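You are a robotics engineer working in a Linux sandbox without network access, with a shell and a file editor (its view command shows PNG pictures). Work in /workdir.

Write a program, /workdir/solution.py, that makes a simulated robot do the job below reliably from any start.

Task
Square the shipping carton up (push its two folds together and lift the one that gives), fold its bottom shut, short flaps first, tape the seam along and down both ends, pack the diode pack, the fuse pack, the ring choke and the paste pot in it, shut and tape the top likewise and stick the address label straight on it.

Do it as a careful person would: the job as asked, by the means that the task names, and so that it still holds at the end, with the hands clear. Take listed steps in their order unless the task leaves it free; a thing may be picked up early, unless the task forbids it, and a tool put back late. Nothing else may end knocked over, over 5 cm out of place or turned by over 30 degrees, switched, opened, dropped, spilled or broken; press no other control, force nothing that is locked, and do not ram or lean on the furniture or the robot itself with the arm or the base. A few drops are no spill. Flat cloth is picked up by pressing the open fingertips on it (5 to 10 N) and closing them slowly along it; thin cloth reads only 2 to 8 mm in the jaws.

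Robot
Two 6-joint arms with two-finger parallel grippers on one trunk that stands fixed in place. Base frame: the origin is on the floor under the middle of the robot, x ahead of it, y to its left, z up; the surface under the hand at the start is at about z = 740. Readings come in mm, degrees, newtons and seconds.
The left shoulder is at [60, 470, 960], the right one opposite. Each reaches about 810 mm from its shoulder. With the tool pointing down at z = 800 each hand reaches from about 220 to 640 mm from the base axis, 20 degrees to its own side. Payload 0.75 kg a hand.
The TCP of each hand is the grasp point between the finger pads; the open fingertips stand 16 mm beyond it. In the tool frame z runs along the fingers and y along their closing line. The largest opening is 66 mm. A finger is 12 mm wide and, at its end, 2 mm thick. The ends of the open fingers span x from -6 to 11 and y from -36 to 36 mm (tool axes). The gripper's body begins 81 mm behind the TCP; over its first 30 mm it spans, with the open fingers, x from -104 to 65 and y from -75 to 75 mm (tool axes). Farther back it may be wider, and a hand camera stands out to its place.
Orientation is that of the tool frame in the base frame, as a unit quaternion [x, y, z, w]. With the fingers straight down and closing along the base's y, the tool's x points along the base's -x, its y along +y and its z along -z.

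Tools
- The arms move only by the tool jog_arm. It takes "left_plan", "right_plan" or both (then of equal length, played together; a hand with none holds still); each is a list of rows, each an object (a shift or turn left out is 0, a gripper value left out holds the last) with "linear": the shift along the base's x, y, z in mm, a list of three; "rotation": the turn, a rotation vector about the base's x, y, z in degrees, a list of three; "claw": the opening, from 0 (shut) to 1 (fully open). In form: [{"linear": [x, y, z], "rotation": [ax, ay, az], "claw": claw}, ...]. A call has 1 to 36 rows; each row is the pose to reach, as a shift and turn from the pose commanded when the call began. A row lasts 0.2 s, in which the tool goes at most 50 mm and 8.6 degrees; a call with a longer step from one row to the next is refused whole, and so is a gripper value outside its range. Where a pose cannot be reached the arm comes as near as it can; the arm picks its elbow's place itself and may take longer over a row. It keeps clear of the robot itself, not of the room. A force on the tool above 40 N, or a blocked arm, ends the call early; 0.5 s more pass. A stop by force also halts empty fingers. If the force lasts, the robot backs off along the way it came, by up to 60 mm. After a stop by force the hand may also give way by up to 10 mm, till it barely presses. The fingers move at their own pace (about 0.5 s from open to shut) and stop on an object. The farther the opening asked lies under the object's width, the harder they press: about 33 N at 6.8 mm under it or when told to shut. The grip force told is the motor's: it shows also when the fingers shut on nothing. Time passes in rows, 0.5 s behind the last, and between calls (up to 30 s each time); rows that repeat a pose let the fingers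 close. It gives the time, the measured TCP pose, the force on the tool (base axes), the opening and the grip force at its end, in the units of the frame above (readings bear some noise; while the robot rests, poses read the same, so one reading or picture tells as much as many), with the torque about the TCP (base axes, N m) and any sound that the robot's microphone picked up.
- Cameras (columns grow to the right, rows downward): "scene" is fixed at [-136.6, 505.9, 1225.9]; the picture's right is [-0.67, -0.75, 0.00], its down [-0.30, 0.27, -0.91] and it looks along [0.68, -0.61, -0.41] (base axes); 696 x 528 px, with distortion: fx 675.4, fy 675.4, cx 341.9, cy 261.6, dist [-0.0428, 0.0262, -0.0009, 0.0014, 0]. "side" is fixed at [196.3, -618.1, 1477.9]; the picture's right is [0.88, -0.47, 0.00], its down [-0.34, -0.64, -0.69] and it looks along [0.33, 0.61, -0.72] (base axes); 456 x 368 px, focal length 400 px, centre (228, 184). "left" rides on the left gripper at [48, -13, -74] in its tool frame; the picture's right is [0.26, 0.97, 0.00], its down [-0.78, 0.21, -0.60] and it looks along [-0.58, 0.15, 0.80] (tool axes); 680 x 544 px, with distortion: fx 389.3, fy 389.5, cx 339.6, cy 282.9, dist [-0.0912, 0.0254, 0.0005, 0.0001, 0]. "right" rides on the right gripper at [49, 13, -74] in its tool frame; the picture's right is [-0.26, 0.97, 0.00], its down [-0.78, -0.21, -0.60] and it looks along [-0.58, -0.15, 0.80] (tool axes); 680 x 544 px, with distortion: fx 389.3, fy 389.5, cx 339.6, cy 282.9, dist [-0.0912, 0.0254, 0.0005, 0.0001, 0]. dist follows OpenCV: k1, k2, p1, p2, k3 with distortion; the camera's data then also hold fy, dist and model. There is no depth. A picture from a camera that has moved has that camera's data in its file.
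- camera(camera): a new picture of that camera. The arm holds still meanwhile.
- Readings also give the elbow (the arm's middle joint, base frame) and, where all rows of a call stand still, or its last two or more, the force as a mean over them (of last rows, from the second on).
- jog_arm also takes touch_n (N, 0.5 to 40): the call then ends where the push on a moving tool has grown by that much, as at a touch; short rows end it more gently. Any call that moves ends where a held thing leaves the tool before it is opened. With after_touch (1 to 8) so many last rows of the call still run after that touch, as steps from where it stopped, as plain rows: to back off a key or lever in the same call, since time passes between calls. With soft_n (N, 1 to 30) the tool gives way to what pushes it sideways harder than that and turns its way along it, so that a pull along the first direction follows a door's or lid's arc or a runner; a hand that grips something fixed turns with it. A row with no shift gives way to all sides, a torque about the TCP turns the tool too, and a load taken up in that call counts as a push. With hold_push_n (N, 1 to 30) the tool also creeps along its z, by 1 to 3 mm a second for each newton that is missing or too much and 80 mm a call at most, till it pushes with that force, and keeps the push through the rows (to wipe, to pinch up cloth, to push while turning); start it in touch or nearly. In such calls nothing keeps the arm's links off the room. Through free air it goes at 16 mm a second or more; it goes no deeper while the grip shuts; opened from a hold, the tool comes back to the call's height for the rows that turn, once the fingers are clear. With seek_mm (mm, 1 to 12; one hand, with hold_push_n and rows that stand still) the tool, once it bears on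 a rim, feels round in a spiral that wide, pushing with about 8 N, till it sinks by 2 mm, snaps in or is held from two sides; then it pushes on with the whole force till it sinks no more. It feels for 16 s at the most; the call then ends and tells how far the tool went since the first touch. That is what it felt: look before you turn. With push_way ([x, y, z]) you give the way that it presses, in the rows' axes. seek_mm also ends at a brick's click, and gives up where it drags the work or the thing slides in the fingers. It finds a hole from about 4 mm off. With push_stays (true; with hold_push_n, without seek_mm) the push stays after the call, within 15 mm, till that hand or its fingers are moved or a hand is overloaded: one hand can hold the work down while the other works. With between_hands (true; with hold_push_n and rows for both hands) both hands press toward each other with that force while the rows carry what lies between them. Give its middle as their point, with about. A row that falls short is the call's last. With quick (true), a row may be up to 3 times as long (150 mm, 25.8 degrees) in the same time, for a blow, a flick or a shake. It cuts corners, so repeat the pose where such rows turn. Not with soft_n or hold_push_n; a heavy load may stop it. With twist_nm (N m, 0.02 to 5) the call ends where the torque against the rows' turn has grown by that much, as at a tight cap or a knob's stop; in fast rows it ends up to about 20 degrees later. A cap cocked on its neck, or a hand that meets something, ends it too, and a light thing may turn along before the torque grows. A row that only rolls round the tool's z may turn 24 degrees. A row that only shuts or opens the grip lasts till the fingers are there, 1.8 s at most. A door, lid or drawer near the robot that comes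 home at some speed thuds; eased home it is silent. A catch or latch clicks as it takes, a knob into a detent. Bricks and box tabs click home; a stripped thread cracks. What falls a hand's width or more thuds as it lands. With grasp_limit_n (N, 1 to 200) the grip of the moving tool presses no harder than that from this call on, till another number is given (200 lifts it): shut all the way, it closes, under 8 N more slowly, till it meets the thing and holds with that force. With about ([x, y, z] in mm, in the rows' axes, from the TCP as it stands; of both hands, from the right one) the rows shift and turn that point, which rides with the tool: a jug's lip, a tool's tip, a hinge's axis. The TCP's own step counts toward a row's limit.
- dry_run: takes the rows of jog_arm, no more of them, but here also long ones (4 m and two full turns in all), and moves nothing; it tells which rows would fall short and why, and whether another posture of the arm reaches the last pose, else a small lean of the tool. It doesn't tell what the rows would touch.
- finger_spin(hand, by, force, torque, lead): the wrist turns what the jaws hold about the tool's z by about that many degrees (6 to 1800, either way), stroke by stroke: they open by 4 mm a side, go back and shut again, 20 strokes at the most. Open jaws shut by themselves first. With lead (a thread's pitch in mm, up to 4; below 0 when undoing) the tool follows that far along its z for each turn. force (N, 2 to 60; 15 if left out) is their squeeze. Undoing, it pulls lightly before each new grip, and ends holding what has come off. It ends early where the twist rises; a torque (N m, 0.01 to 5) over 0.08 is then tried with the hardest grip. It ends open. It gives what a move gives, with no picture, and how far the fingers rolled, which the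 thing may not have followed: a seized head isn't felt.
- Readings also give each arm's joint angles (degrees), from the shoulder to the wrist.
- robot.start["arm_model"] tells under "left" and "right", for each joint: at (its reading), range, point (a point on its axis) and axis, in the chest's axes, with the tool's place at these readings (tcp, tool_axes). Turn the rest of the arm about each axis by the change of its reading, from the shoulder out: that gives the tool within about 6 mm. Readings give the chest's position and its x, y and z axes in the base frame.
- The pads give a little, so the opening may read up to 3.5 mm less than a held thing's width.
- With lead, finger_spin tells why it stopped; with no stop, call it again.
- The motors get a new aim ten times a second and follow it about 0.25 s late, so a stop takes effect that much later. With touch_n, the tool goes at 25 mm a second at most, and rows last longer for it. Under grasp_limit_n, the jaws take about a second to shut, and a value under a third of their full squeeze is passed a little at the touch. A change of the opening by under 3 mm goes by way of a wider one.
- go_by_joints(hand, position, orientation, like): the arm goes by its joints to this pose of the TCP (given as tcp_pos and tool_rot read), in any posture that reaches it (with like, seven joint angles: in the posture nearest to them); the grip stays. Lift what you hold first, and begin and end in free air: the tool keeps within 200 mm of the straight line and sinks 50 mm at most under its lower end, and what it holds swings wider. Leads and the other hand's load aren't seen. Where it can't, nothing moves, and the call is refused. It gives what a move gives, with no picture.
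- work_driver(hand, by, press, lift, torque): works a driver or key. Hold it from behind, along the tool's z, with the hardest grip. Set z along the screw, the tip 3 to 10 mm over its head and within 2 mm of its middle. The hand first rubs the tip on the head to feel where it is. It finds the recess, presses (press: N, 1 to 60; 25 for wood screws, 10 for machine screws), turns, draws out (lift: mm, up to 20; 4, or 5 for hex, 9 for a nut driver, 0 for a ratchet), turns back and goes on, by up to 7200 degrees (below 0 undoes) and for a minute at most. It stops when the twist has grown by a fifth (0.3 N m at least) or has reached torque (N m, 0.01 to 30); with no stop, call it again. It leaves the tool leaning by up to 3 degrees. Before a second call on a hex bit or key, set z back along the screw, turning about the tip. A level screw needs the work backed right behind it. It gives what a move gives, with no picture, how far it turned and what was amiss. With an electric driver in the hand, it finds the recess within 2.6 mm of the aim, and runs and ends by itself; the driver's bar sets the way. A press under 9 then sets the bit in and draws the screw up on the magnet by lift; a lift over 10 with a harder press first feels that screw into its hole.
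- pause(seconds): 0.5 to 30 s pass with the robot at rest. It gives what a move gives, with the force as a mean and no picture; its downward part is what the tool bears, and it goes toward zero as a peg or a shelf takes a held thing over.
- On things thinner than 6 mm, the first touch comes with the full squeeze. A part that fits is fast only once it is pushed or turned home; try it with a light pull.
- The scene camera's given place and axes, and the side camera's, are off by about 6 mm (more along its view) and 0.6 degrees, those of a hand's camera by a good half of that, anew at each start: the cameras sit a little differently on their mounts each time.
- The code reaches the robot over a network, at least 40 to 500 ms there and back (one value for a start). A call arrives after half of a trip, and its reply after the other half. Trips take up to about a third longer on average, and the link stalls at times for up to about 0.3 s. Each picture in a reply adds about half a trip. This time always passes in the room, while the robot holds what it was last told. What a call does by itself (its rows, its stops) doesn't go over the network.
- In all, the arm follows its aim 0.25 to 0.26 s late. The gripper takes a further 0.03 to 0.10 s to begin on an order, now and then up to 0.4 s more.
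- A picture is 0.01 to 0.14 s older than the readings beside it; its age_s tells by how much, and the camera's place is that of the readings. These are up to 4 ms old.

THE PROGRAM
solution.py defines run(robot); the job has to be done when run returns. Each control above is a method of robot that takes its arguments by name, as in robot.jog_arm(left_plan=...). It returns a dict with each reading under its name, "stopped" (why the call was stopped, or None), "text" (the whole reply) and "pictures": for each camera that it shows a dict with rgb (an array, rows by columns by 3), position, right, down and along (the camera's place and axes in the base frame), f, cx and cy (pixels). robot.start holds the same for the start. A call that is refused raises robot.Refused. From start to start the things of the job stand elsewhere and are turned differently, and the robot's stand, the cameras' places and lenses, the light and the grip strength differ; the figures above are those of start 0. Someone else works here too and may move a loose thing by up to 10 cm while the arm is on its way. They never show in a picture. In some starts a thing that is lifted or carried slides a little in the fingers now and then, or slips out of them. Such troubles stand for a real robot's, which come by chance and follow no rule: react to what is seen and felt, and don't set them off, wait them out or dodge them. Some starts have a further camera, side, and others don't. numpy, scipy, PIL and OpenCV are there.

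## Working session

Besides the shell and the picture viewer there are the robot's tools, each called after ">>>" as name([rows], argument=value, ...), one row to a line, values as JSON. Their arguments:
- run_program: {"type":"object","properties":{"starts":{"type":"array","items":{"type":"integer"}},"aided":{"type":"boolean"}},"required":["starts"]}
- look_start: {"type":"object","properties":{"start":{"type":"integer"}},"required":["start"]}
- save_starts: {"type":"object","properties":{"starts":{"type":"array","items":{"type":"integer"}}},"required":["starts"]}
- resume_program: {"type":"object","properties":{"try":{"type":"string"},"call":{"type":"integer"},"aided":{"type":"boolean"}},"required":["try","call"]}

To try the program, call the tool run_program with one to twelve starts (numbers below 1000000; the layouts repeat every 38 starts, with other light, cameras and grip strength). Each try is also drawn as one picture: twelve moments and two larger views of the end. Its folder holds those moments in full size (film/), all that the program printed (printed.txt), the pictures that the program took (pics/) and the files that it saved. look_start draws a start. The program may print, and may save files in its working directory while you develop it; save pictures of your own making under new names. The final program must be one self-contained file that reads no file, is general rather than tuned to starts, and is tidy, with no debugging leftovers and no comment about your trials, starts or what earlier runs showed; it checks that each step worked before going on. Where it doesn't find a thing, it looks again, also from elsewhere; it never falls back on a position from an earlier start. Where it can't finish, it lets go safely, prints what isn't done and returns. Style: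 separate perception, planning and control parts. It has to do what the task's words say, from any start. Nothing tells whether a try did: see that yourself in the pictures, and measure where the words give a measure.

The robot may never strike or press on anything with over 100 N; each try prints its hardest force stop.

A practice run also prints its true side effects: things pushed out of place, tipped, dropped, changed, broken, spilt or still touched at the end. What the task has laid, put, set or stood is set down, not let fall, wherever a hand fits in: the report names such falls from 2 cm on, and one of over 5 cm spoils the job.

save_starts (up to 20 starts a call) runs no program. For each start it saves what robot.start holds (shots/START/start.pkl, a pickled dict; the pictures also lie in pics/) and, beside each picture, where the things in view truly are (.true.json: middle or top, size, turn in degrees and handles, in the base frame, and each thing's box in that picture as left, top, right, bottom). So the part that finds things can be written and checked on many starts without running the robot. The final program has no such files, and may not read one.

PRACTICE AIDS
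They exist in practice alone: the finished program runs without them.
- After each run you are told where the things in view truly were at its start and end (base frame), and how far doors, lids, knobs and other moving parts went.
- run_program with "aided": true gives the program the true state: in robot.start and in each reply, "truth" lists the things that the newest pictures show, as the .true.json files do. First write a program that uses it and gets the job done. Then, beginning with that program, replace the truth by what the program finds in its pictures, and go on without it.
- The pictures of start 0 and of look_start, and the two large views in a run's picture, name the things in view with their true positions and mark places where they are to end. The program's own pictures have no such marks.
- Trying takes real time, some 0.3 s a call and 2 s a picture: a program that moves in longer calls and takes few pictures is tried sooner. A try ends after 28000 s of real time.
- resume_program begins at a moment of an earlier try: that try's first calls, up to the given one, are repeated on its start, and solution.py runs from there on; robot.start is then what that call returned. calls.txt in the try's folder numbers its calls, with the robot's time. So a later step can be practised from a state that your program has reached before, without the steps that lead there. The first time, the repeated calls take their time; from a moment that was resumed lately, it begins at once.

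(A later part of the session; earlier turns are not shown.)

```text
start 16: the program ran to its end; ended at 2190 s after 926 calls; force stops 0; side effects: none; picture: runs/071_start16/film.png
truly, at the start (base frame, mm): shipping carton middle [497.0, -196.0, 742.0], turned -110.0 degrees; diode pack middle [552.0, 144.0, 759.0], turned 15.0 degrees; shipping carton inside top [459.0, -182.0, 813.0], turned -110.0 degrees; fuse pack middle [645.0, 169.0, 760.0], turned 15.0 degrees; ring choke middle [568.0, 69.0, 756.0], turned 15.0 degrees; paste pot middle [660.0, 94.0, 760.0], turned 15.0 degrees; address label middle [364.0, 50.0, 815.0], turned -90.0 degrees; shipping carton left bottom flap middle [434.0, -141.0, 748.0], turned to 0.0 degrees (shut 90.0, open 0.0); shipping carton front bottom flap middle [420.0, -168.0, 742.0], turned to 0.0 degrees (shut 90.0, open 0.0); shipping carton back bottom flap middle [373.0, -300.0, 751.0], turned to 0.0 degrees (shut 90.0, open 0.0); shipping carton left wall middle [507.0, -168.0, 748.0], turned to 2.0 degrees (shut 90.0, open 0.0); shipping carton right bottom flap middle [366.0, -330.0, 744.0], turned to -0.0 degrees (shut 90.0, open 0.0); shipping carton back wall middle [449.0, -327.0, 751.0], turned to 178.0 degrees (shut 90.0, open 0.0); label feeder middle [390.0, 50.0, 777.0], turned -90.0 degrees; shipping carton right wall middle [439.0, -356.0, 744.0], turned to 2.0 degrees (shut 90.0, open 0.0); shipping carton left top flap middle [580.0, -194.0, 748.0], turned to 0.0 degrees (shut 90.0, open 0.0)
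truly, at the end (base frame, mm): shipping carton middle [394.0, -182.0, 787.0], turned 177.0 degrees; diode pack middle [420.0, -83.0, 760.0], turned -91.0 degrees; shipping carton inside top [399.0, -110.0, 748.0], turned 177.0 degrees; fuse pack middle [360.0, -77.0, 762.0], turned -91.0 degrees; ring choke middle [414.0, -158.0, 757.0], turned -172.0 degrees; paste pot middle [356.0, -152.0, 762.0], turned -138.0 degrees; address label middle [397.0, -90.0, 835.0], turned -92.0 degrees; shipping carton front top flap middle [396.0, -146.0, 833.0], turned to 90.1 degrees (shut 90.0, open 0.0); shipping carton right top flap middle [329.0, -105.0, 829.0], turned to 89.8 degrees (shut 90.0, open 0.0); shipping carton left top flap middle [461.0, -115.0, 829.0], turned to 89.8 degrees (shut 90.0, open 0.0); shipping carton right wall middle [294.0, -104.0, 787.0], turned to 87.4 degrees (shut 90.0, open 0.0); shipping carton back top flap middle [394.0, -74.0, 833.0], turned to 90.1 degrees (shut 90.0, open 0.0); shipping carton front bottom flap middle [396.0, -146.0, 742.0], turned to 90.0 degrees (shut 90.0, open 0.0); red tape gun middle [507.0, -582.0, 769.0], turned 2.0 degrees; shipping carton left wall middle [497.0, -116.0, 787.0], turned to 87.4 degrees (shut 90.0, open 0.0); shipping carton left bottom flap middle [461.0, -115.0, 745.0], turned to 89.7 degrees (shut 90.0, open 0.0)
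truly, parts that move: shipping carton left bottom flap turns from 90 (shut) to 0 (open) degrees: 0 at the start, 0 to 111.4 on the way, 89.7 at the end; shipping carton front bottom flap turns from 90 (shut) to 0 (open) degrees: 0 at the start, -0.9 to 90.4 on the way, 90 at the end; shipping carton back bottom flap turns from 90 (shut) to 0 (open) degrees: 0 at the start, -0.6 to 90.4 on the way, 90 at the end; shipping carton left wall turns from 90 (shut) to 0 (open) degrees: 2 at the start, 2 to 92.1 on the way, 87.4 at the end; shipping carton right bottom flap turns from 90 (shut) to 0 (open) degrees: -0 at the start, -0 to 125.8 on the way, 89.7 at the end; shipping carton back wall turns from 90 (shut) to 0 (open) degrees: 178 at the start, 45 to 178 on the way, 92.6 at the end; shipping carton right wall turns from 90 (shut) to 0 (open) degrees: 2 at the start, 2 to 135 on the way, 87.4 at the end; shipping carton left top flap turns from 90 (shut) to 0 (open) degrees: 0 at the start, 0 to 131 on the way, 89.8 at the end

start 22: the program ran to its end; ended at 1985 s after 869 calls; force stops 0; side effects: none; picture: runs/071_start22/film.png
truly, at the start (base frame, mm): shipping carton middle [459.0, -131.0, 742.0], turned -106.0 degrees; diode pack middle [608.0, 157.0, 759.0], turned -90.0 degrees; shipping carton inside top [421.0, -120.0, 813.0], turned -106.0 degrees; fuse pack middle [608.0, 60.0, 760.0], turned -90.0 degrees; ring choke middle [532.0, 160.0, 756.0], turned -90.0 degrees; paste pot middle [532.0, 65.0, 760.0], turned -90.0 degrees; address label middle [348.0, 103.0, 815.0], turned -101.0 degrees; label feeder middle [373.0, 98.0, 777.0], turned -101.0 degrees; shipping carton back bottom flap middle [343.0, -244.0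, 751.0], turned to 0.0 degrees (shut 90.0, open 0.0); shipping carton back wall middle [421.0, -266.0, 751.0], turned to 178.0 degrees (shut 90.0, open 0.0); shipping carton right bottom flap middle [339.0, -274.0, 744.0], turned to -0.0 degrees (shut 90.0, open 0.0); shipping carton front bottom flap middle [381.0, -109.0, 742.0], turned to 0.0 degrees (shut 90.0, open 0.0); shipping carton left bottom flap middle [392.0, -81.0, 748.0], turned to 0.0 degrees (shut 90.0, open 0.0); shipping carton left wall middle [467.0, -102.0, 748.0], turned to 2.0 degrees (shut 90.0, open 0.0); shipping carton back top flap middle [500.0, -287.0, 751.0], turned to 0.0 degrees (shut 90.0, open 0.0); shipping carton front top flap middle [537.0, -153.0, 742.0], turned to 0.0 degrees (shut 90.0, open 0.0)
truly, at the end (base frame, mm): shipping carton middle [395.0, -160.0, 787.0], turned 178.0 degrees; diode pack middle [419.0, -60.0, 760.0], turned -90.0 degrees; shipping carton inside top [397.0, -88.0, 748.0], turned 178.0 degrees; fuse pack middle [359.0, -54.0, 762.0], turned 81.0 degrees; ring choke middle [412.0, -131.0, 757.0], turned 143.0 degrees; paste pot middle [354.0, -134.0, 762.0], turned 124.0 degrees; address label middle [398.0, -64.0, 835.0], turned -90.0 degrees; shipping carton front top flap middle [396.0, -124.0, 833.0], turned to 90.1 degrees (shut 90.0, open 0.0); shipping carton right top flap middle [328.0, -84.0, 829.0], turned to 89.8 degrees (shut 90.0, open 0.0); red tape gun middle [494.0, -531.0, 769.0], turned -9.0 degrees; label feeder middle [371.0, 101.0, 777.0], turned -101.0 degrees; shipping carton left top flap middle [460.0, -92.0, 829.0], turned to 89.8 degrees (shut 90.0, open 0.0); shipping carton right wall middle [293.0, -84.0, 787.0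], turned to 87.6 degrees (shut 90.0, open 0.0); shipping carton front bottom flap middle [396.0, -124.0, 742.0], turned to 90.0 degrees (shut 90.0, open 0.0); shipping carton back top flap middle [393.0, -52.0, 833.0], turned to 90.1 degrees (shut 90.0, open 0.0); shipping carton left wall middle [496.0, -92.0, 787.0], turned to 87.6 degrees (shut 90.0, open 0.0)
truly, parts that move: shipping carton back bottom flap turns from 90 (shut) to 0 (open) degrees: 0 at the start, -0.8 to 90.4 on the way, 90 at the end; shipping carton back wall turns from 90 (shut) to 0 (open) degrees: 178 at the start, 45 to 178 on the way, 92.4 at the end; shipping carton right bottom flap turns from 90 (shut) to 0 (open) degrees: -0 at the start, -0 to 125.9 on the way, 89.7 at the end; shipping carton front bottom flap turns from 90 (shut) to 0 (open) degrees: 0 at the start, -0.9 to 90.4 on the way, 90 at the end; shipping carton left bottom flap turns from 90 (shut) to 0 (open) degrees: 0 at the start, 0 to 111.3 on the way, 89.7 at the end; shipping carton left wall turns from 90 (shut) to 0 (open) degrees: 2 at the start, 2 to 135 on the way, 87.6 at the end; shipping carton back top flap turns from 90 (shut) to 0 (open) degrees: 0 at the start, -2.7 to 90.4 on the way, 90.1 at the end; shipping carton front top flap turns from 90 (shut) to 0 (open) degrees: 0 at the start, -2.5 to 90.3 on the way, 90.1 at the end

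start 24: the program ran to its end; ended at 1182 s after 435 calls; force stops 0; side effects: none; picture: runs/071_start24/film.png
truly, at the start (base frame, mm): shipping carton middle [459.0, -164.0, 742.0], turned -104.0 degrees; diode pack middle [628.0, 91.0, 759.0], turned 175.0 degrees; shipping carton inside top [421.0, -154.0, 813.0], turned -104.0 degrees; fuse pack middle [531.0, 100.0, 760.0], turned 175.0 degrees; ring choke middle [637.0, 167.0, 756.0], turned 175.0 degrees; paste pot middle [543.0, 175.0, 760.0], turned 175.0 degrees; address label middle [359.0, 48.0, 815.0], turned -67.0 degrees; shipping carton left bottom flap middle [391.0, -116.0, 748.0], turned to 0.0 degrees (shut 90.0, open 0.0); shipping carton front bottom flap middle [380.0, -144.0, 742.0], turned to 0.0 degrees (shut 90.0, open 0.0); shipping carton left wall middle [466.0, -134.0, 748.0], turned to 2.0 degrees (shut 90.0, open 0.0); shipping carton back bottom flap middle [347.0, -280.0, 751.0], turned to 0.0 degrees (shut 90.0, open 0.0); shipping carton back wall middle [426.0, -299.0, 751.0], turned to 178.0 degrees (shut 90.0, open 0.0); shipping carton left top flap middle [542.0, -153.0, 748.0], turned to 0.0 degrees (shut 90.0, open 0.0); shipping carton front top flap middle [538.0, -183.0, 742.0], turned to 0.0 degrees (shut 90.0, open 0.0); shipping carton right bottom flap middle [343.0, -310.0, 744.0], turned to -0.0 degrees (shut 90.0, open 0.0); label feeder middle [383.0, 59.0, 777.0], turned -67.0 degrees
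truly, at the end (base frame, mm): shipping carton middle [433.0, -189.0, 787.0], turned -146.0 degrees; diode pack middle [628.0, 91.0, 759.0], turned 175.0 degrees; shipping carton inside top [393.0, -130.0, 748.0], turned -146.0 degrees; fuse pack middle [531.0, 100.0, 760.0], turned 175.0 degrees; ring choke middle [637.0, 167.0, 756.0], turned 175.0 degrees; paste pot middle [543.0, 175.0, 760.0], turned 175.0 degrees; address label middle [357.0, 52.0, 815.0], turned -67.0 degrees; shipping carton right top flap middle [306.0, -189.0, 865.0], turned to 0.2 degrees (shut 90.0, open 0.0); shipping carton front top flap middle [433.0, -188.0, 869.0], turned to 1.5 degrees (shut 90.0, open 0.0); red tape gun middle [421.0, -484.0, 769.0], turned 14.0 degrees; shipping carton right wall middle [306.0, -189.0, 787.0], turned to 87.3 degrees (shut 90.0, open 0.0); shipping carton back top flap middle [347.0, -75.0, 869.0], turned to 1.4 degrees (shut 90.0, open 0.0); shipping carton right bottom flap middle [335.0, -168.0, 746.0], turned to 89.8 degrees (shut 90.0, open 0.0); shipping carton front bottom flap middle [413.0, -159.0, 742.0], turned to 90.1 degrees (shut 90.0, open 0.0); shipping carton left top flap middle [473.0, -74.0, 865.0], turned to 1.0 degrees (shut 90.0, open 0.0); shipping carton back wall middle [347.0, -74.0, 787.0], turned to 92.7 degrees (shut 90.0, open 0.0)
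truly, parts that move: shipping carton left bottom flap turns from 90 (shut) to 0 (open) degrees: 0 at the start, 0 to 115 on the way, 89.8 at the end; shipping carton front bottom flap turns from 90 (shut) to 0 (open) degrees: 0 at the start, -0.6 to 90.4 on the way, 90.1 at the end; shipping carton left wall turns from 90 (shut) to 0 (open) degrees: 2 at the start, 2 to 92.1 on the way, 87.3 at the end; shipping carton back bottom flap turns from 90 (shut) to 0 (open) degrees: 0 at the start, -0.9 to 90.5 on the way, 90 at the end; shipping carton back wall turns from 90 (shut) to 0 (open) degrees: 178 at the start, 45 to 178 on the way, 92.7 at the end; shipping carton left top flap turns from 90 (shut) to 0 (open) degrees: 0 at the start, 0 to 1.1 on the way, 1 at the end; shipping carton front top flap turns from 90 (shut) to 0 (open) degrees: 0 at the start, -2.4 to 4.1 on the way, 1.5 at the end; shipping carton right bottom flap turns from 90 (shut) to 0 (open) degrees: -0 at the start, -0 to 126 on the way, 89.8 at the end

start 27: the program ran to its end; ended at 1997 s after 867 calls; force stops 0; side effects: none; picture: runs/071_start27/film.png
truly, at the start (base frame, mm): shipping carton middle [388.0, -102.0, 742.0], turned -59.0 degrees; diode pack middle [620.0, 235.0, 759.0], turned -86.0 degrees; shipping carton inside top [354.0, -123.0, 813.0], turned -59.0 degrees; fuse pack middle [627.0, 138.0, 760.0], turned -86.0 degrees; ring choke middle [544.0, 233.0, 756.0], turned -86.0 degrees; paste pot middle [551.0, 138.0, 760.0], turned -86.0 degrees; address label middle [328.0, 143.0, 815.0], turned -76.0 degrees; label feeder middle [353.0, 149.0, 777.0], turned -76.0 degrees; shipping carton left bottom flap middle [306.0, -116.0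, 748.0], turned to 0.0 degrees (shut 90.0, open 0.0); shipping carton front bottom flap middle [318.0, -144.0, 742.0], turned to 0.0 degrees (shut 90.0, open 0.0); shipping carton left wall middle [373.0, -76.0, 748.0], turned to 2.0 degrees (shut 90.0, open 0.0); shipping carton left top flap middle [439.0, -37.0, 748.0], turned to 0.0 degrees (shut 90.0, open 0.0); shipping carton back bottom flap middle [390.0, -264.0, 751.0], turned to 0.0 degrees (shut 90.0, open 0.0); shipping carton front top flap middle [458.0, -60.0, 742.0], turned to 0.0 degrees (shut 90.0, open 0.0); shipping carton back wall middle [460.0, -222.0, 751.0], turned to 178.0 degrees (shut 90.0, open 0.0); shipping carton right bottom flap middle [409.0, -288.0, 744.0], turned to -0.0 degrees (shut 90.0, open 0.0)
truly, at the end (base frame, mm): shipping carton middle [407.0, -141.0, 787.0], turned -179.0 degrees; diode pack middle [425.0, -40.0, 760.0], turned 93.0 degrees; fuse pack middle [366.0, -39.0, 762.0], turned 84.0 degrees; ring choke middle [422.0, -114.0, 757.0], turned -173.0 degrees; paste pot middle [366.0, -114.0, 762.0], turned 167.0 degrees; address label middle [401.0, -50.0, 835.0], turned -89.0 degrees; red tape gun middle [454.0, -500.0, 769.0], turned 21.0 degrees; label feeder middle [343.0, 150.0, 777.0], turned -77.0 degrees; shipping carton front top flap middle [407.0, -106.0, 833.0], turned to 90.1 degrees (shut 90.0, open 0.0); shipping carton right top flap middle [337.0, -69.0, 829.0], turned to 89.8 degrees (shut 90.0, open 0.0); shipping carton right wall middle [301.0, -71.0, 787.0], turned to 87.4 degrees (shut 90.0, open 0.0); shipping carton left top flap middle [469.0, -70.0, 829.0], turned to 89.8 degrees (shut 90.0, open 0.0); shipping carton front bottom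 flap middle [407.0, -106.0, 742.0], turned to 90.0 degrees (shut 90.0, open 0.0); shipping carton back top flap middle [399.0, -34.0, 833.0], turned to 90.0 degrees (shut 90.0, open 0.0); goods tray middle [585.0, 190.0, 746.0], turned -86.0 degrees; shipping carton left wall middle [505.0, -68.0, 787.0], turned to 87.4 degrees (shut 90.0, open 0.0)
truly, parts that move: shipping carton left bottom flap turns from 90 (shut) to 0 (open) degrees: 0 at the start, 0 to 111.2 on the way, 89.7 at the end; shipping carton front bottom flap turns from 90 (shut) to 0 (open) degrees: 0 at the start, -0.7 to 90.4 on the way, 90 at the end; shipping carton left wall turns from 90 (shut) to 0 (open) degrees: 2 at the start, 2 to 92.1 on the way, 87.4 at the end; shipping carton left top flap turns from 90 (shut) to 0 (open) degrees: 0 at the start, 0 to 131.2 on the way, 89.8 at the end; shipping carton back bottom flap turns from 90 (shut) to 0 (open) degrees: 0 at the start, -0.7 to 90.3 on the way, 90 at the end; shipping carton front top flap turns from 90 (shut) to 0 (open) degrees: 0 at the start, -3.1 to 90.4 on the way, 90.1 at the end; shipping carton back wall turns from 90 (shut) to 0 (open) degrees: 178 at the start, 45 to 178 on the way, 92.6 at the end; shipping carton right bottom flap turns from 90 (shut) to 0 (open) degrees: -0 at the start, -0 to 125.6 on the way, 89.7 at the end

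start 29: the program ran to its end; ended at 1719 s after 778 calls; force stops 0; side effects: none; picture: runs/071_start29/film.png
truly, at the start (base frame, mm): shipping carton middle [477.0, -68.0, 742.0], turned -77.0 degrees; diode pack middle [608.0, 207.0, 759.0], turned -90.0 degrees; shipping carton inside top [438.0, -77.0, 813.0], turned -77.0 degrees; fuse pack middle [608.0, 110.0, 760.0], turned -90.0 degrees; ring choke middle [532.0, 210.0, 756.0], turned -90.0 degrees; paste pot middle [532.0, 115.0, 760.0], turned -90.0 degrees; address label middle [359.0, 151.0, 815.0], turned -115.0 degrees; label feeder middle [383.0, 140.0, 777.0], turned -115.0 degrees; shipping carton left bottom flap middle [394.0, -56.0, 748.0], turned to 0.0 degrees (shut 90.0, open 0.0); shipping carton front bottom flap middle [397.0, -86.0, 742.0], turned to 0.0 degrees (shut 90.0, open 0.0); goods tray middle [570.0, 165.0, 746.0], turned -90.0 degrees; shipping carton back bottom flap middle [429.0, -222.0, 751.0], turned to 0.0 degrees (shut 90.0, open 0.0); shipping carton left wall middle [470.0, -38.0, 748.0], turned to 2.0 degrees (shut 90.0, open 0.0); shipping carton right bottom flap middle [440.0, -251.0, 744.0], turned to -0.0 degrees (shut 90.0, open 0.0); shipping carton back wall middle [508.0, -204.0, 751.0], turned to 178.0 degrees (shut 90.0, open 0.0); shipping carton right wall middle [515.0, -233.0, 744.0], turned to 2.0 degrees (shut 90.0, open 0.0)
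truly, at the end (base frame, mm): shipping carton middle [411.0, -156.0, 787.0], turned 176.0 degrees; diode pack middle [441.0, -57.0, 761.0], turned -91.0 degrees; shipping carton inside top [416.0, -84.0, 748.0], turned 176.0 degrees; fuse pack middle [381.0, -48.0, 762.0], turned -103.0 degrees; ring choke middle [430.0, -128.0, 757.0], turned -162.0 degrees; paste pot middle [374.0, -125.0, 762.0], turned 102.0 degrees; address label middle [409.0, -64.0, 835.0], turned -93.0 degrees; red tape gun middle [481.0, -430.0, 769.0], turned -19.0 degrees; shipping carton front top flap middle [414.0, -120.0, 833.0], turned to 90.1 degrees (shut 90.0, open 0.0); label feeder middle [383.0, 142.0, 777.0], turned -113.0 degrees; shipping carton right top flap middle [347.0, -78.0, 829.0], turned to 89.8 degrees (shut 90.0, open 0.0); shipping carton left top flap middle [479.0, -90.0, 829.0], turned to 89.8 degrees (shut 90.0, open 0.0); shipping carton right wall middle [312.0, -77.0, 787.0], turned to 87.3 degrees (shut 90.0, open 0.0); shipping carton front bottom flap middle [414.0, -120.0, 742.0], turned to 90.0 degrees (shut 90.0, open 0.0); shipping carton back top flap middle [413.0, -48.0, 833.0], turned to 90.1 degrees (shut 90.0, open 0.0); shipping carton left wall middle [515.0, -91.0, 787.0], turned to 87.3 degrees (shut 90.0, open 0.0)
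truly, parts that move: shipping carton left bottom flap turns from 90 (shut) to 0 (open) degrees: 0 at the start, 0 to 115.1 on the way, 89.7 at the end; shipping carton front bottom flap turns from 90 (shut) to 0 (open) degrees: 0 at the start, -0.6 to 90.4 on the way, 90 at the end; shipping carton back bottom flap turns from 90 (shut) to 0 (open) degrees: 0 at the start, -0.2 to 90.3 on the way, 90 at the end; shipping carton left wall turns from 90 (shut) to 0 (open) degrees: 2 at the start, 2 to 92.4 on the way, 87.3 at the end; shipping carton right bottom flap turns from 90 (shut) to 0 (open) degrees: -0 at the start, -0 to 126.1 on the way, 89.7 at the end; shipping carton back wall turns from 90 (shut) to 0 (open) degrees: 178 at the start, 45 to 178 on the way, 92.7 at the end; shipping carton right wall turns from 90 (shut) to 0 (open) degrees: 2 at the start, 2 to 135 on the way, 87.3 at the end; shipping carton left top flap turns from 90 (shut) to 0 (open) degrees: 0 at the start, 0 to 131.8 on the way, 89.8 at the end

start 68: the program ran to its end; ended at 1725 s after 734 calls; force stops 0; side effects: none; picture: runs/071_start68/film.png
truly, at the start (base frame, mm): shipping carton middle [393.0, -150.0, 742.0], turned -76.0 degrees; diode pack middle [541.0, 217.0, 759.0], turned -8.0 degrees; shipping carton inside top [355.0, -160.0, 813.0], turned -76.0 degrees; fuse pack middle [637.0, 204.0, 760.0], turned -8.0 degrees; ring choke middle [527.0, 143.0, 756.0], turned -8.0 degrees; paste pot middle [621.0, 129.0, 760.0], turned -8.0 degrees; address label middle [340.0, 132.0, 815.0], turned -114.0 degrees; shipping carton left bottom flap middle [311.0, -140.0, 748.0], turned to 0.0 degrees (shut 90.0, open 0.0); shipping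 carton left wall middle [386.0, -121.0, 748.0], turned to 2.0 degrees (shut 90.0, open 0.0); shipping carton front bottom flap middle [315.0, -170.0, 742.0], turned to 0.0 degrees (shut 90.0, open 0.0); label feeder middle [364.0, 121.0, 777.0], turned -114.0 degrees; shipping carton left top flap middle [461.0, -102.0, 748.0], turned to 0.0 degrees (shut 90.0, open 0.0); shipping carton front top flap middle [472.0, -130.0, 742.0], turned to 0.0 degrees (shut 90.0, open 0.0); shipping carton back bottom flap middle [350.0, -306.0, 751.0], turned to 0.0 degrees (shut 90.0, open 0.0); shipping carton back wall middle [428.0, -286.0, 751.0], turned to 178.0 degrees (shut 90.0, open 0.0); shipping carton right bottom flap middle [361.0, -334.0, 744.0], turned to -0.0 degrees (shut 90.0, open 0.0)
truly, at the end (base frame, mm): shipping carton middle [394.0, -143.0, 787.0], turned -179.0 degrees; diode pack middle [416.0, -42.0, 761.0], turned 93.0 degrees; shipping carton inside top [393.0, -71.0, 748.0], turned -179.0 degrees; fuse pack middle [355.0, -40.0, 762.0], turned 90.0 degrees; ring choke middle [413.0, -113.0, 757.0], turned -36.0 degrees; paste pot middle [355.0, -114.0, 762.0], turned -75.0 degrees; address label middle [393.0, -51.0, 835.0], turned -88.0 degrees; red tape gun middle [448.0, -479.0, 769.0], turned -13.0 degrees; shipping carton front top flap middle [394.0, -107.0, 833.0], turned to 90.2 degrees (shut 90.0, open 0.0); label feeder middle [369.0, 128.0, 777.0], turned -113.0 degrees; shipping carton right top flap middle [324.0, -71.0, 829.0], turned to 89.8 degrees (shut 90.0, open 0.0); shipping carton left top flap middle [456.0, -71.0, 829.0], turned to 89.8 degrees (shut 90.0, open 0.0); shipping carton right wall middle [288.0, -73.0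, 787.0], turned to 87.4 degrees (shut 90.0, open 0.0); shipping carton front bottom flap middle [394.0, -107.0, 742.0], turned to 90.0 degrees (shut 90.0, open 0.0); shipping carton back top flap middle [387.0, -35.0, 833.0], turned to 90.2 degrees (shut 90.0, open 0.0); shipping carton left wall middle [492.0, -69.0, 787.0], turned to 87.4 degrees (shut 90.0, open 0.0)
truly, parts that move: shipping carton left bottom flap turns from 90 (shut) to 0 (open) degrees: 0 at the start, 0 to 116.8 on the way, 89.7 at the end; shipping carton left wall turns from 90 (shut) to 0 (open) degrees: 2 at the start, 2 to 92.1 on the way, 87.4 at the end; shipping carton front bottom flap turns from 90 (shut) to 0 (open) degrees: 0 at the start, -0.5 to 90.4 on the way, 90 at the end; shipping carton left top flap turns from 90 (shut) to 0 (open) degrees: 0 at the start, -6.1 to 131.1 on the way, 89.8 at the end; shipping carton front top flap turns from 90 (shut) to 0 (open) degrees: 0 at the start, -1.3 to 90.4 on the way, 90.2 at the end; shipping carton back bottom flap turns from 90 (shut) to 0 (open) degrees: 0 at the start, -0.8 to 90.4 on the way, 90 at the end; shipping carton back wall turns from 90 (shut) to 0 (open) degrees: 178 at the start, 45 to 178 on the way, 92.6 at the end; shipping carton right bottom flap turns from 90 (shut) to 0 (open) degrees: -0 at the start, -0 to 126 on the way, 89.7 at the end
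```

```bash
cd /workdir; ls; cat o.sh; cat t.sh
```

```text
ba1.py
ba2.py
ba3.py
ba4.py
build.py
chk.py
cr.py
dev.py
dry.py
ed.py
fake.py
g1.py
g2.py
g3.py
g4.py
g5.py
g6.py
hull.py
o.sh
off.py
pics
prog
runs
shots
show.py
sn.py
solution.py
src
start0
sv.py
t.sh
tmp
tools.py
#!/bin/bash
# o.sh [run] : prints out.txt of all starts of the (last) run
r=${1:-$(ls /workdir/runs | grep -E '^[0-9]{3}_' | tail -1 | cut -c1-3)}
for d in /workdir/runs/$(printf %03d $((10#$r)))_start${2:-*}; do echo "##### $(basename $d)"; cut -c1-${W:-230} $d/out.txt; done
#!/bin/bash
# t.sh run start first last : compact trace
awk -v a=$3 -v b=$4 '$1>=a && $1<=b' /workdir/runs/$(printf %03d $1)_start$2/trace.txt | grep -v "${5:-NOTHING}" | sed -E 's/^([0-9]+) t[0-9]+ [a-z_]+>/\1 /; s/roll_tape>//; s/>move//; s/_w>//; s/gun:[^i]*t([0-9]+) in/t\1 /; s/\[ +/[/g; s/ +/ /g' | cut -c1-230
```

```bash
cd /workdir; for n in 5 11 24; do echo "#### $n"; ./o.sh 71 $n | cut -c1-260 | tail -40; done
```

```text
#### 5
TROUBLE stopped in row 2 (right hand): the force on the tool passed its limit at 44 N (the readings are from after the stop); the commanded pose is now the measured one @ 424 pack>fetch_good>bring>_w>draw>approach>settle>_t
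431   see mine[ 452 -212  791]y-17 sk90 up[0 0 0 5] -> mine[ 458 -201  791]y-17 sk90 up[0 0 0 5] | true btf=2 ftf=-3 c[ 452 -198  856]y-17t90
431   draw [ 484. -232.] -5
436 !! ['stopped in row 2 (right hand): the force on the tool passed its limit at 41 N (the readings are from after the stop); the commanded pose is now the measured one']
TROUBLE stopped in row 2 (right hand): the force on the tool passed its limit at 41 N (the readings are from after the stop); the commanded pose is now the measured one @ 436 pack>fetch_good>bring>_w>draw>approach>settle>_t
443   see mine[ 458 -201  791]y-17 sk90 up[0 0 0 5] -> mine[ 463 -188  791]y-17 sk90 up[0 0 0 5] | true ftf=-4 c[ 457 -186  856]y-17t90
443   draw [ 484. -232.] -5
448 !! ['stopped in row 2 (right hand): the force on the tool passed its limit at 42 N (the readings are from after the stop); the commanded pose is now the measured one']
TROUBLE stopped in row 2 (right hand): the force on the tool passed its limit at 42 N (the readings are from after the stop); the commanded pose is now the measured one @ 448 pack>fetch_good>bring>_w>draw>approach>settle>_t
448 FAILED ("Trouble(Stopped('stopped in row 2 (right hand): the force on the tool passed its limit at 42 N (the readings are from after the stop); the commanded pose is now the measured one'))", ['attempt'])
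478 !! ['stopped in row 3 (left hand): the force on the tool passed its limit at 40 N (the readings are from after the stop); the commanded pose is now the measured one']
478 give_up FAILED Traceback (most recent call last):
  File "solution.py", line 2966, in play
    try: _play(self,rows,gaps,pushes)
         ~~~~~^^^^^^^^^^^^^^^^^^^^^^^
  File "solution.py", line 2003, in play
    raise Stopped(reply['stopped'] or 'out of reach')
<run_path>.Stopped: TROUBLE stopped in row 2 (right hand): the force on the tool passed its limit at 42 N (the readings are from after the stop); the commanded pose is now the measured one @ 448 pack>fetch_good>bring>_w>draw>appro

The above exception was the direct cause of the following exception:

Traceback (most recent call last):
  File "solution.py", line 3030, in run
    try: job.attempt(stage) if not SETTINGS.get('once') else stage()
         ~~~~~~~~~~~^^^^^^^
  File "solution.py", line 2195, in attempt
    raise Trouble(trouble) from trouble
<run_path>.Trouble: TROUBLE stopped in row 2 (right hand): the force on the tool passed its limit at 42 N (the readings are from after the stop); the commanded pose is now the measured one @ 448 _t

During handling of the above exception, another exception occurred:

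Traceback (most recent call last):
  File "solution.py", line 2966, in play
    try: _play(self,rows,gaps,pushes)
         ~~~~~^^^^^^^^^^^^^^^^^^^^^^^
  File "solution.py", line 2003, in play
    raise Stopped(reply['stopped'] or 'out of reach')
<run_path>.Stopped: TROUBLE stopped in row 3 (left hand): the force on the tool passed its limit at 40 N (the readings are from after the stop); the commanded pose is now the measured one @ 478 give_up>restore_feeder>shove_feeder>

== end call 478 t1196 real 1896 cpu 121
#### 11
##### 071_start11
== 0 calibrating the cameras call 0 t0 real 0
== 1 finding the things call 36 t115 real 171
== 2 making room call 52 t0 real 231
== 3 opening the carton call 68 t0 real 279
TROUBLE there is no room for the carton @ 68 open_carton>bring>_t
74   see mine[452 -50 739]y-82 sk2 up[0 0 0 0] -> mine[460 -22 739]y-82 sk3 up[0 0 0 0] | true lw=2 c[457 -24 742]y-82t0
TROUBLE there is no room for the carton @ 74 open_carton>bring>_t
80   see mine[460 -22 739]y-82 sk2 up[0 0 0 0] -> mine[460 -22 739]y-82 sk3 up[0 0 0 0] | true lw=2 c[457 -24 742]y-82t0
TROUBLE there is no room for the carton @ 80 open_carton>bring>_t
86   see mine[460 -22 739]y-82 sk2 up[0 0 0 0] -> mine[461 -22 739]y-82 sk3 up[0 0 0 0] | true lw=2 c[457 -24 742]y-82t0
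TROUBLE there is no room for the carton @ 86 open_carton>bring>_t
92   see mine[461 -22 739]y-82 sk2 up[0 0 0 0] -> mine[460 -22 739]y-82 sk3 up[0 0 0 0] | true lw=2 c[457 -24 742]y-82t0
TROUBLE there is no room for the carton @ 92 open_carton>bring>_t
92 FAILED ("Trouble(Trouble('there is no room for the carton'))", ['attempt'])
100   drag [484. -86.] 5
121   see mine[414 -92 739]y5 sk2 up[0 0 0 0] -> mine[413 -86 739]y-0 sk2 up[0 0 0 0] | true lw=2 c[409 -88 742]y0t0
== end call 139 t337 real 514 cpu 53
#### 24
== 4 squaring the carton call 144 t0 real 539
160   see mine[ 447 -108  741]y-99 sk90 up[0 0 0 0] -> mine[ 454 -100  741]y-97 sk92 up[0 0 0 0] | true  c[ 456 -102  742]y-97t0
== 5 standing the carton up call 160 t0 real 617
160   draw [ 392. -156.] -90
174   see mine[ 320 -159  855]y-90 sk92 up[0 0 0 0] -> mine[ 322 -152  855]y-90 sk88 up[0 0 0 0] | true  c[ 321 -154  856]y-90t90
== 6 folding the short bottom flaps call 174 t0 real 707
192   see mine[ 322 -154  855]y-90 sk90 up[73 73  0  0] -> mine[ 323 -154  855]y-90 sk90 up[59 64  0  0] | true lbf=68 rbf=75 c[ 323 -152  856]y-91t90
== 7 folding the long bottom flaps call 192 t0 real 769
192   draw [ 394. -132.] 0
205   see mine[ 394 -204  855]y0 sk90 up[73 73  0  0] -> mine[ 392 -205  855]y-1 sk90 up[73 73  0  0] | true lbf=68 rbf=75 c[ 389 -207  856]y-1t90
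241   see mine[ 392 -205  855]y-1 sk90 up[88 88 52 52] -> mine[ 390 -206  855]y-1 sk90 up[88 88 52 52] | true bbf=53 fbf=53 c[ 388 -208  856]y-1t90
== 8 taping the bottom call 241 t0 real 967
253   see mine[ 390 -206  855]y-1 sk90 up[90 90 90 90] -> mine[ 392 -206  855]y-0 sk90 up[90 90 90 90] | true  c[ 388 -209  856]y-1t90
288 !! ['heard: rip, rip, rip']
289 !! ['heard: rip, rip']
299 !! ['heard: snap']
314   see mine[ 392 -206  855]y-0 sk90 up[90 90 90 90] -> mine[ 392 -209  855]y-1 sk90 up[90 90 92 87] | true  c[ 391 -211  856]y-1t90
== 9 turning the carton over call 314 t0 real 1348
314   carry [ 394. -137.] -1
331   see mine[ 392 -209  843]y-1 sk90 up[90 90 90 90] -> mine[ 345 -213  855]y-13 sk90 up[90 90 90 90] | true  c[ 344 -215  856]y-13t90
331   carry [ 362. -132.] -3
352   see mine[ 357 -203  843]y-3 sk90 up[90 90 90 90] -> mine[ 372 -167  855]y43 sk90 up[90 90 90 90] | true  c[ 379 -165  787]y-137t90
352   carry [ 323. -115.] 43
TROUBLE the hands cannot carry the carton there @ 352 turn_over>_w>carry>_t
358   see mine[ 372 -167  855]y43 sk90 up[90 90 90 90] -> mine[ 372 -167  855]y43 sk90 up[90 90 92 87] | true  c[ 379 -165  787]y-137t90
358   carry [ 323. -114.] 43
TROUBLE the hands cannot carry the carton there @ 358 turn_over>_w>carry>_t
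364   see mine[ 372 -167  855]y43 sk90 up[90 90 92 87] -> mine[ 372 -168  855]y43 sk90 up[90 90 92 87] | true  c[ 379 -165  787]y-137t90
364   carry [ 323. -115.] 43
TROUBLE the hands cannot carry the carton there @ 364 turn_over>_w>carry>_t
370   see mine[ 372 -168  855]y43 sk90 up[90 90 92 87] -> mine[ 372 -167  855]y43 sk90 up[90 90 92 90] | true  c[ 379 -165  787]y-137t90
370   carry [ 323. -114.] 43
TROUBLE the hands cannot carry the carton there @ 370 turn_over>_w>carry>_t
376   see mine[ 372 -167  855]y43 sk90 up[90 90 92 90] -> mine[ 373 -167  855]y43 sk90 up[90 90 92 90] | true  c[ 379 -165  787]y-137t90
376   carry [ 324. -114.] 43
TROUBLE the hands cannot carry the carton there @ 376 turn_over>_w>carry>_t
376 FAILED ("Trouble(Trouble('the hands cannot carry the carton there'))", ['attempt'])
384   carry [ 388. -134.] 35
402   see mine[ 429 -193  855]y35 sk90 up[90 90 92 90] -> mine[ 429 -188  855]y35 sk90 up[90 90 92 90] | true ftf=2 c[ 433 -189  787]y-146t90
== end call 435 t1182 real 1876 cpu 181
```

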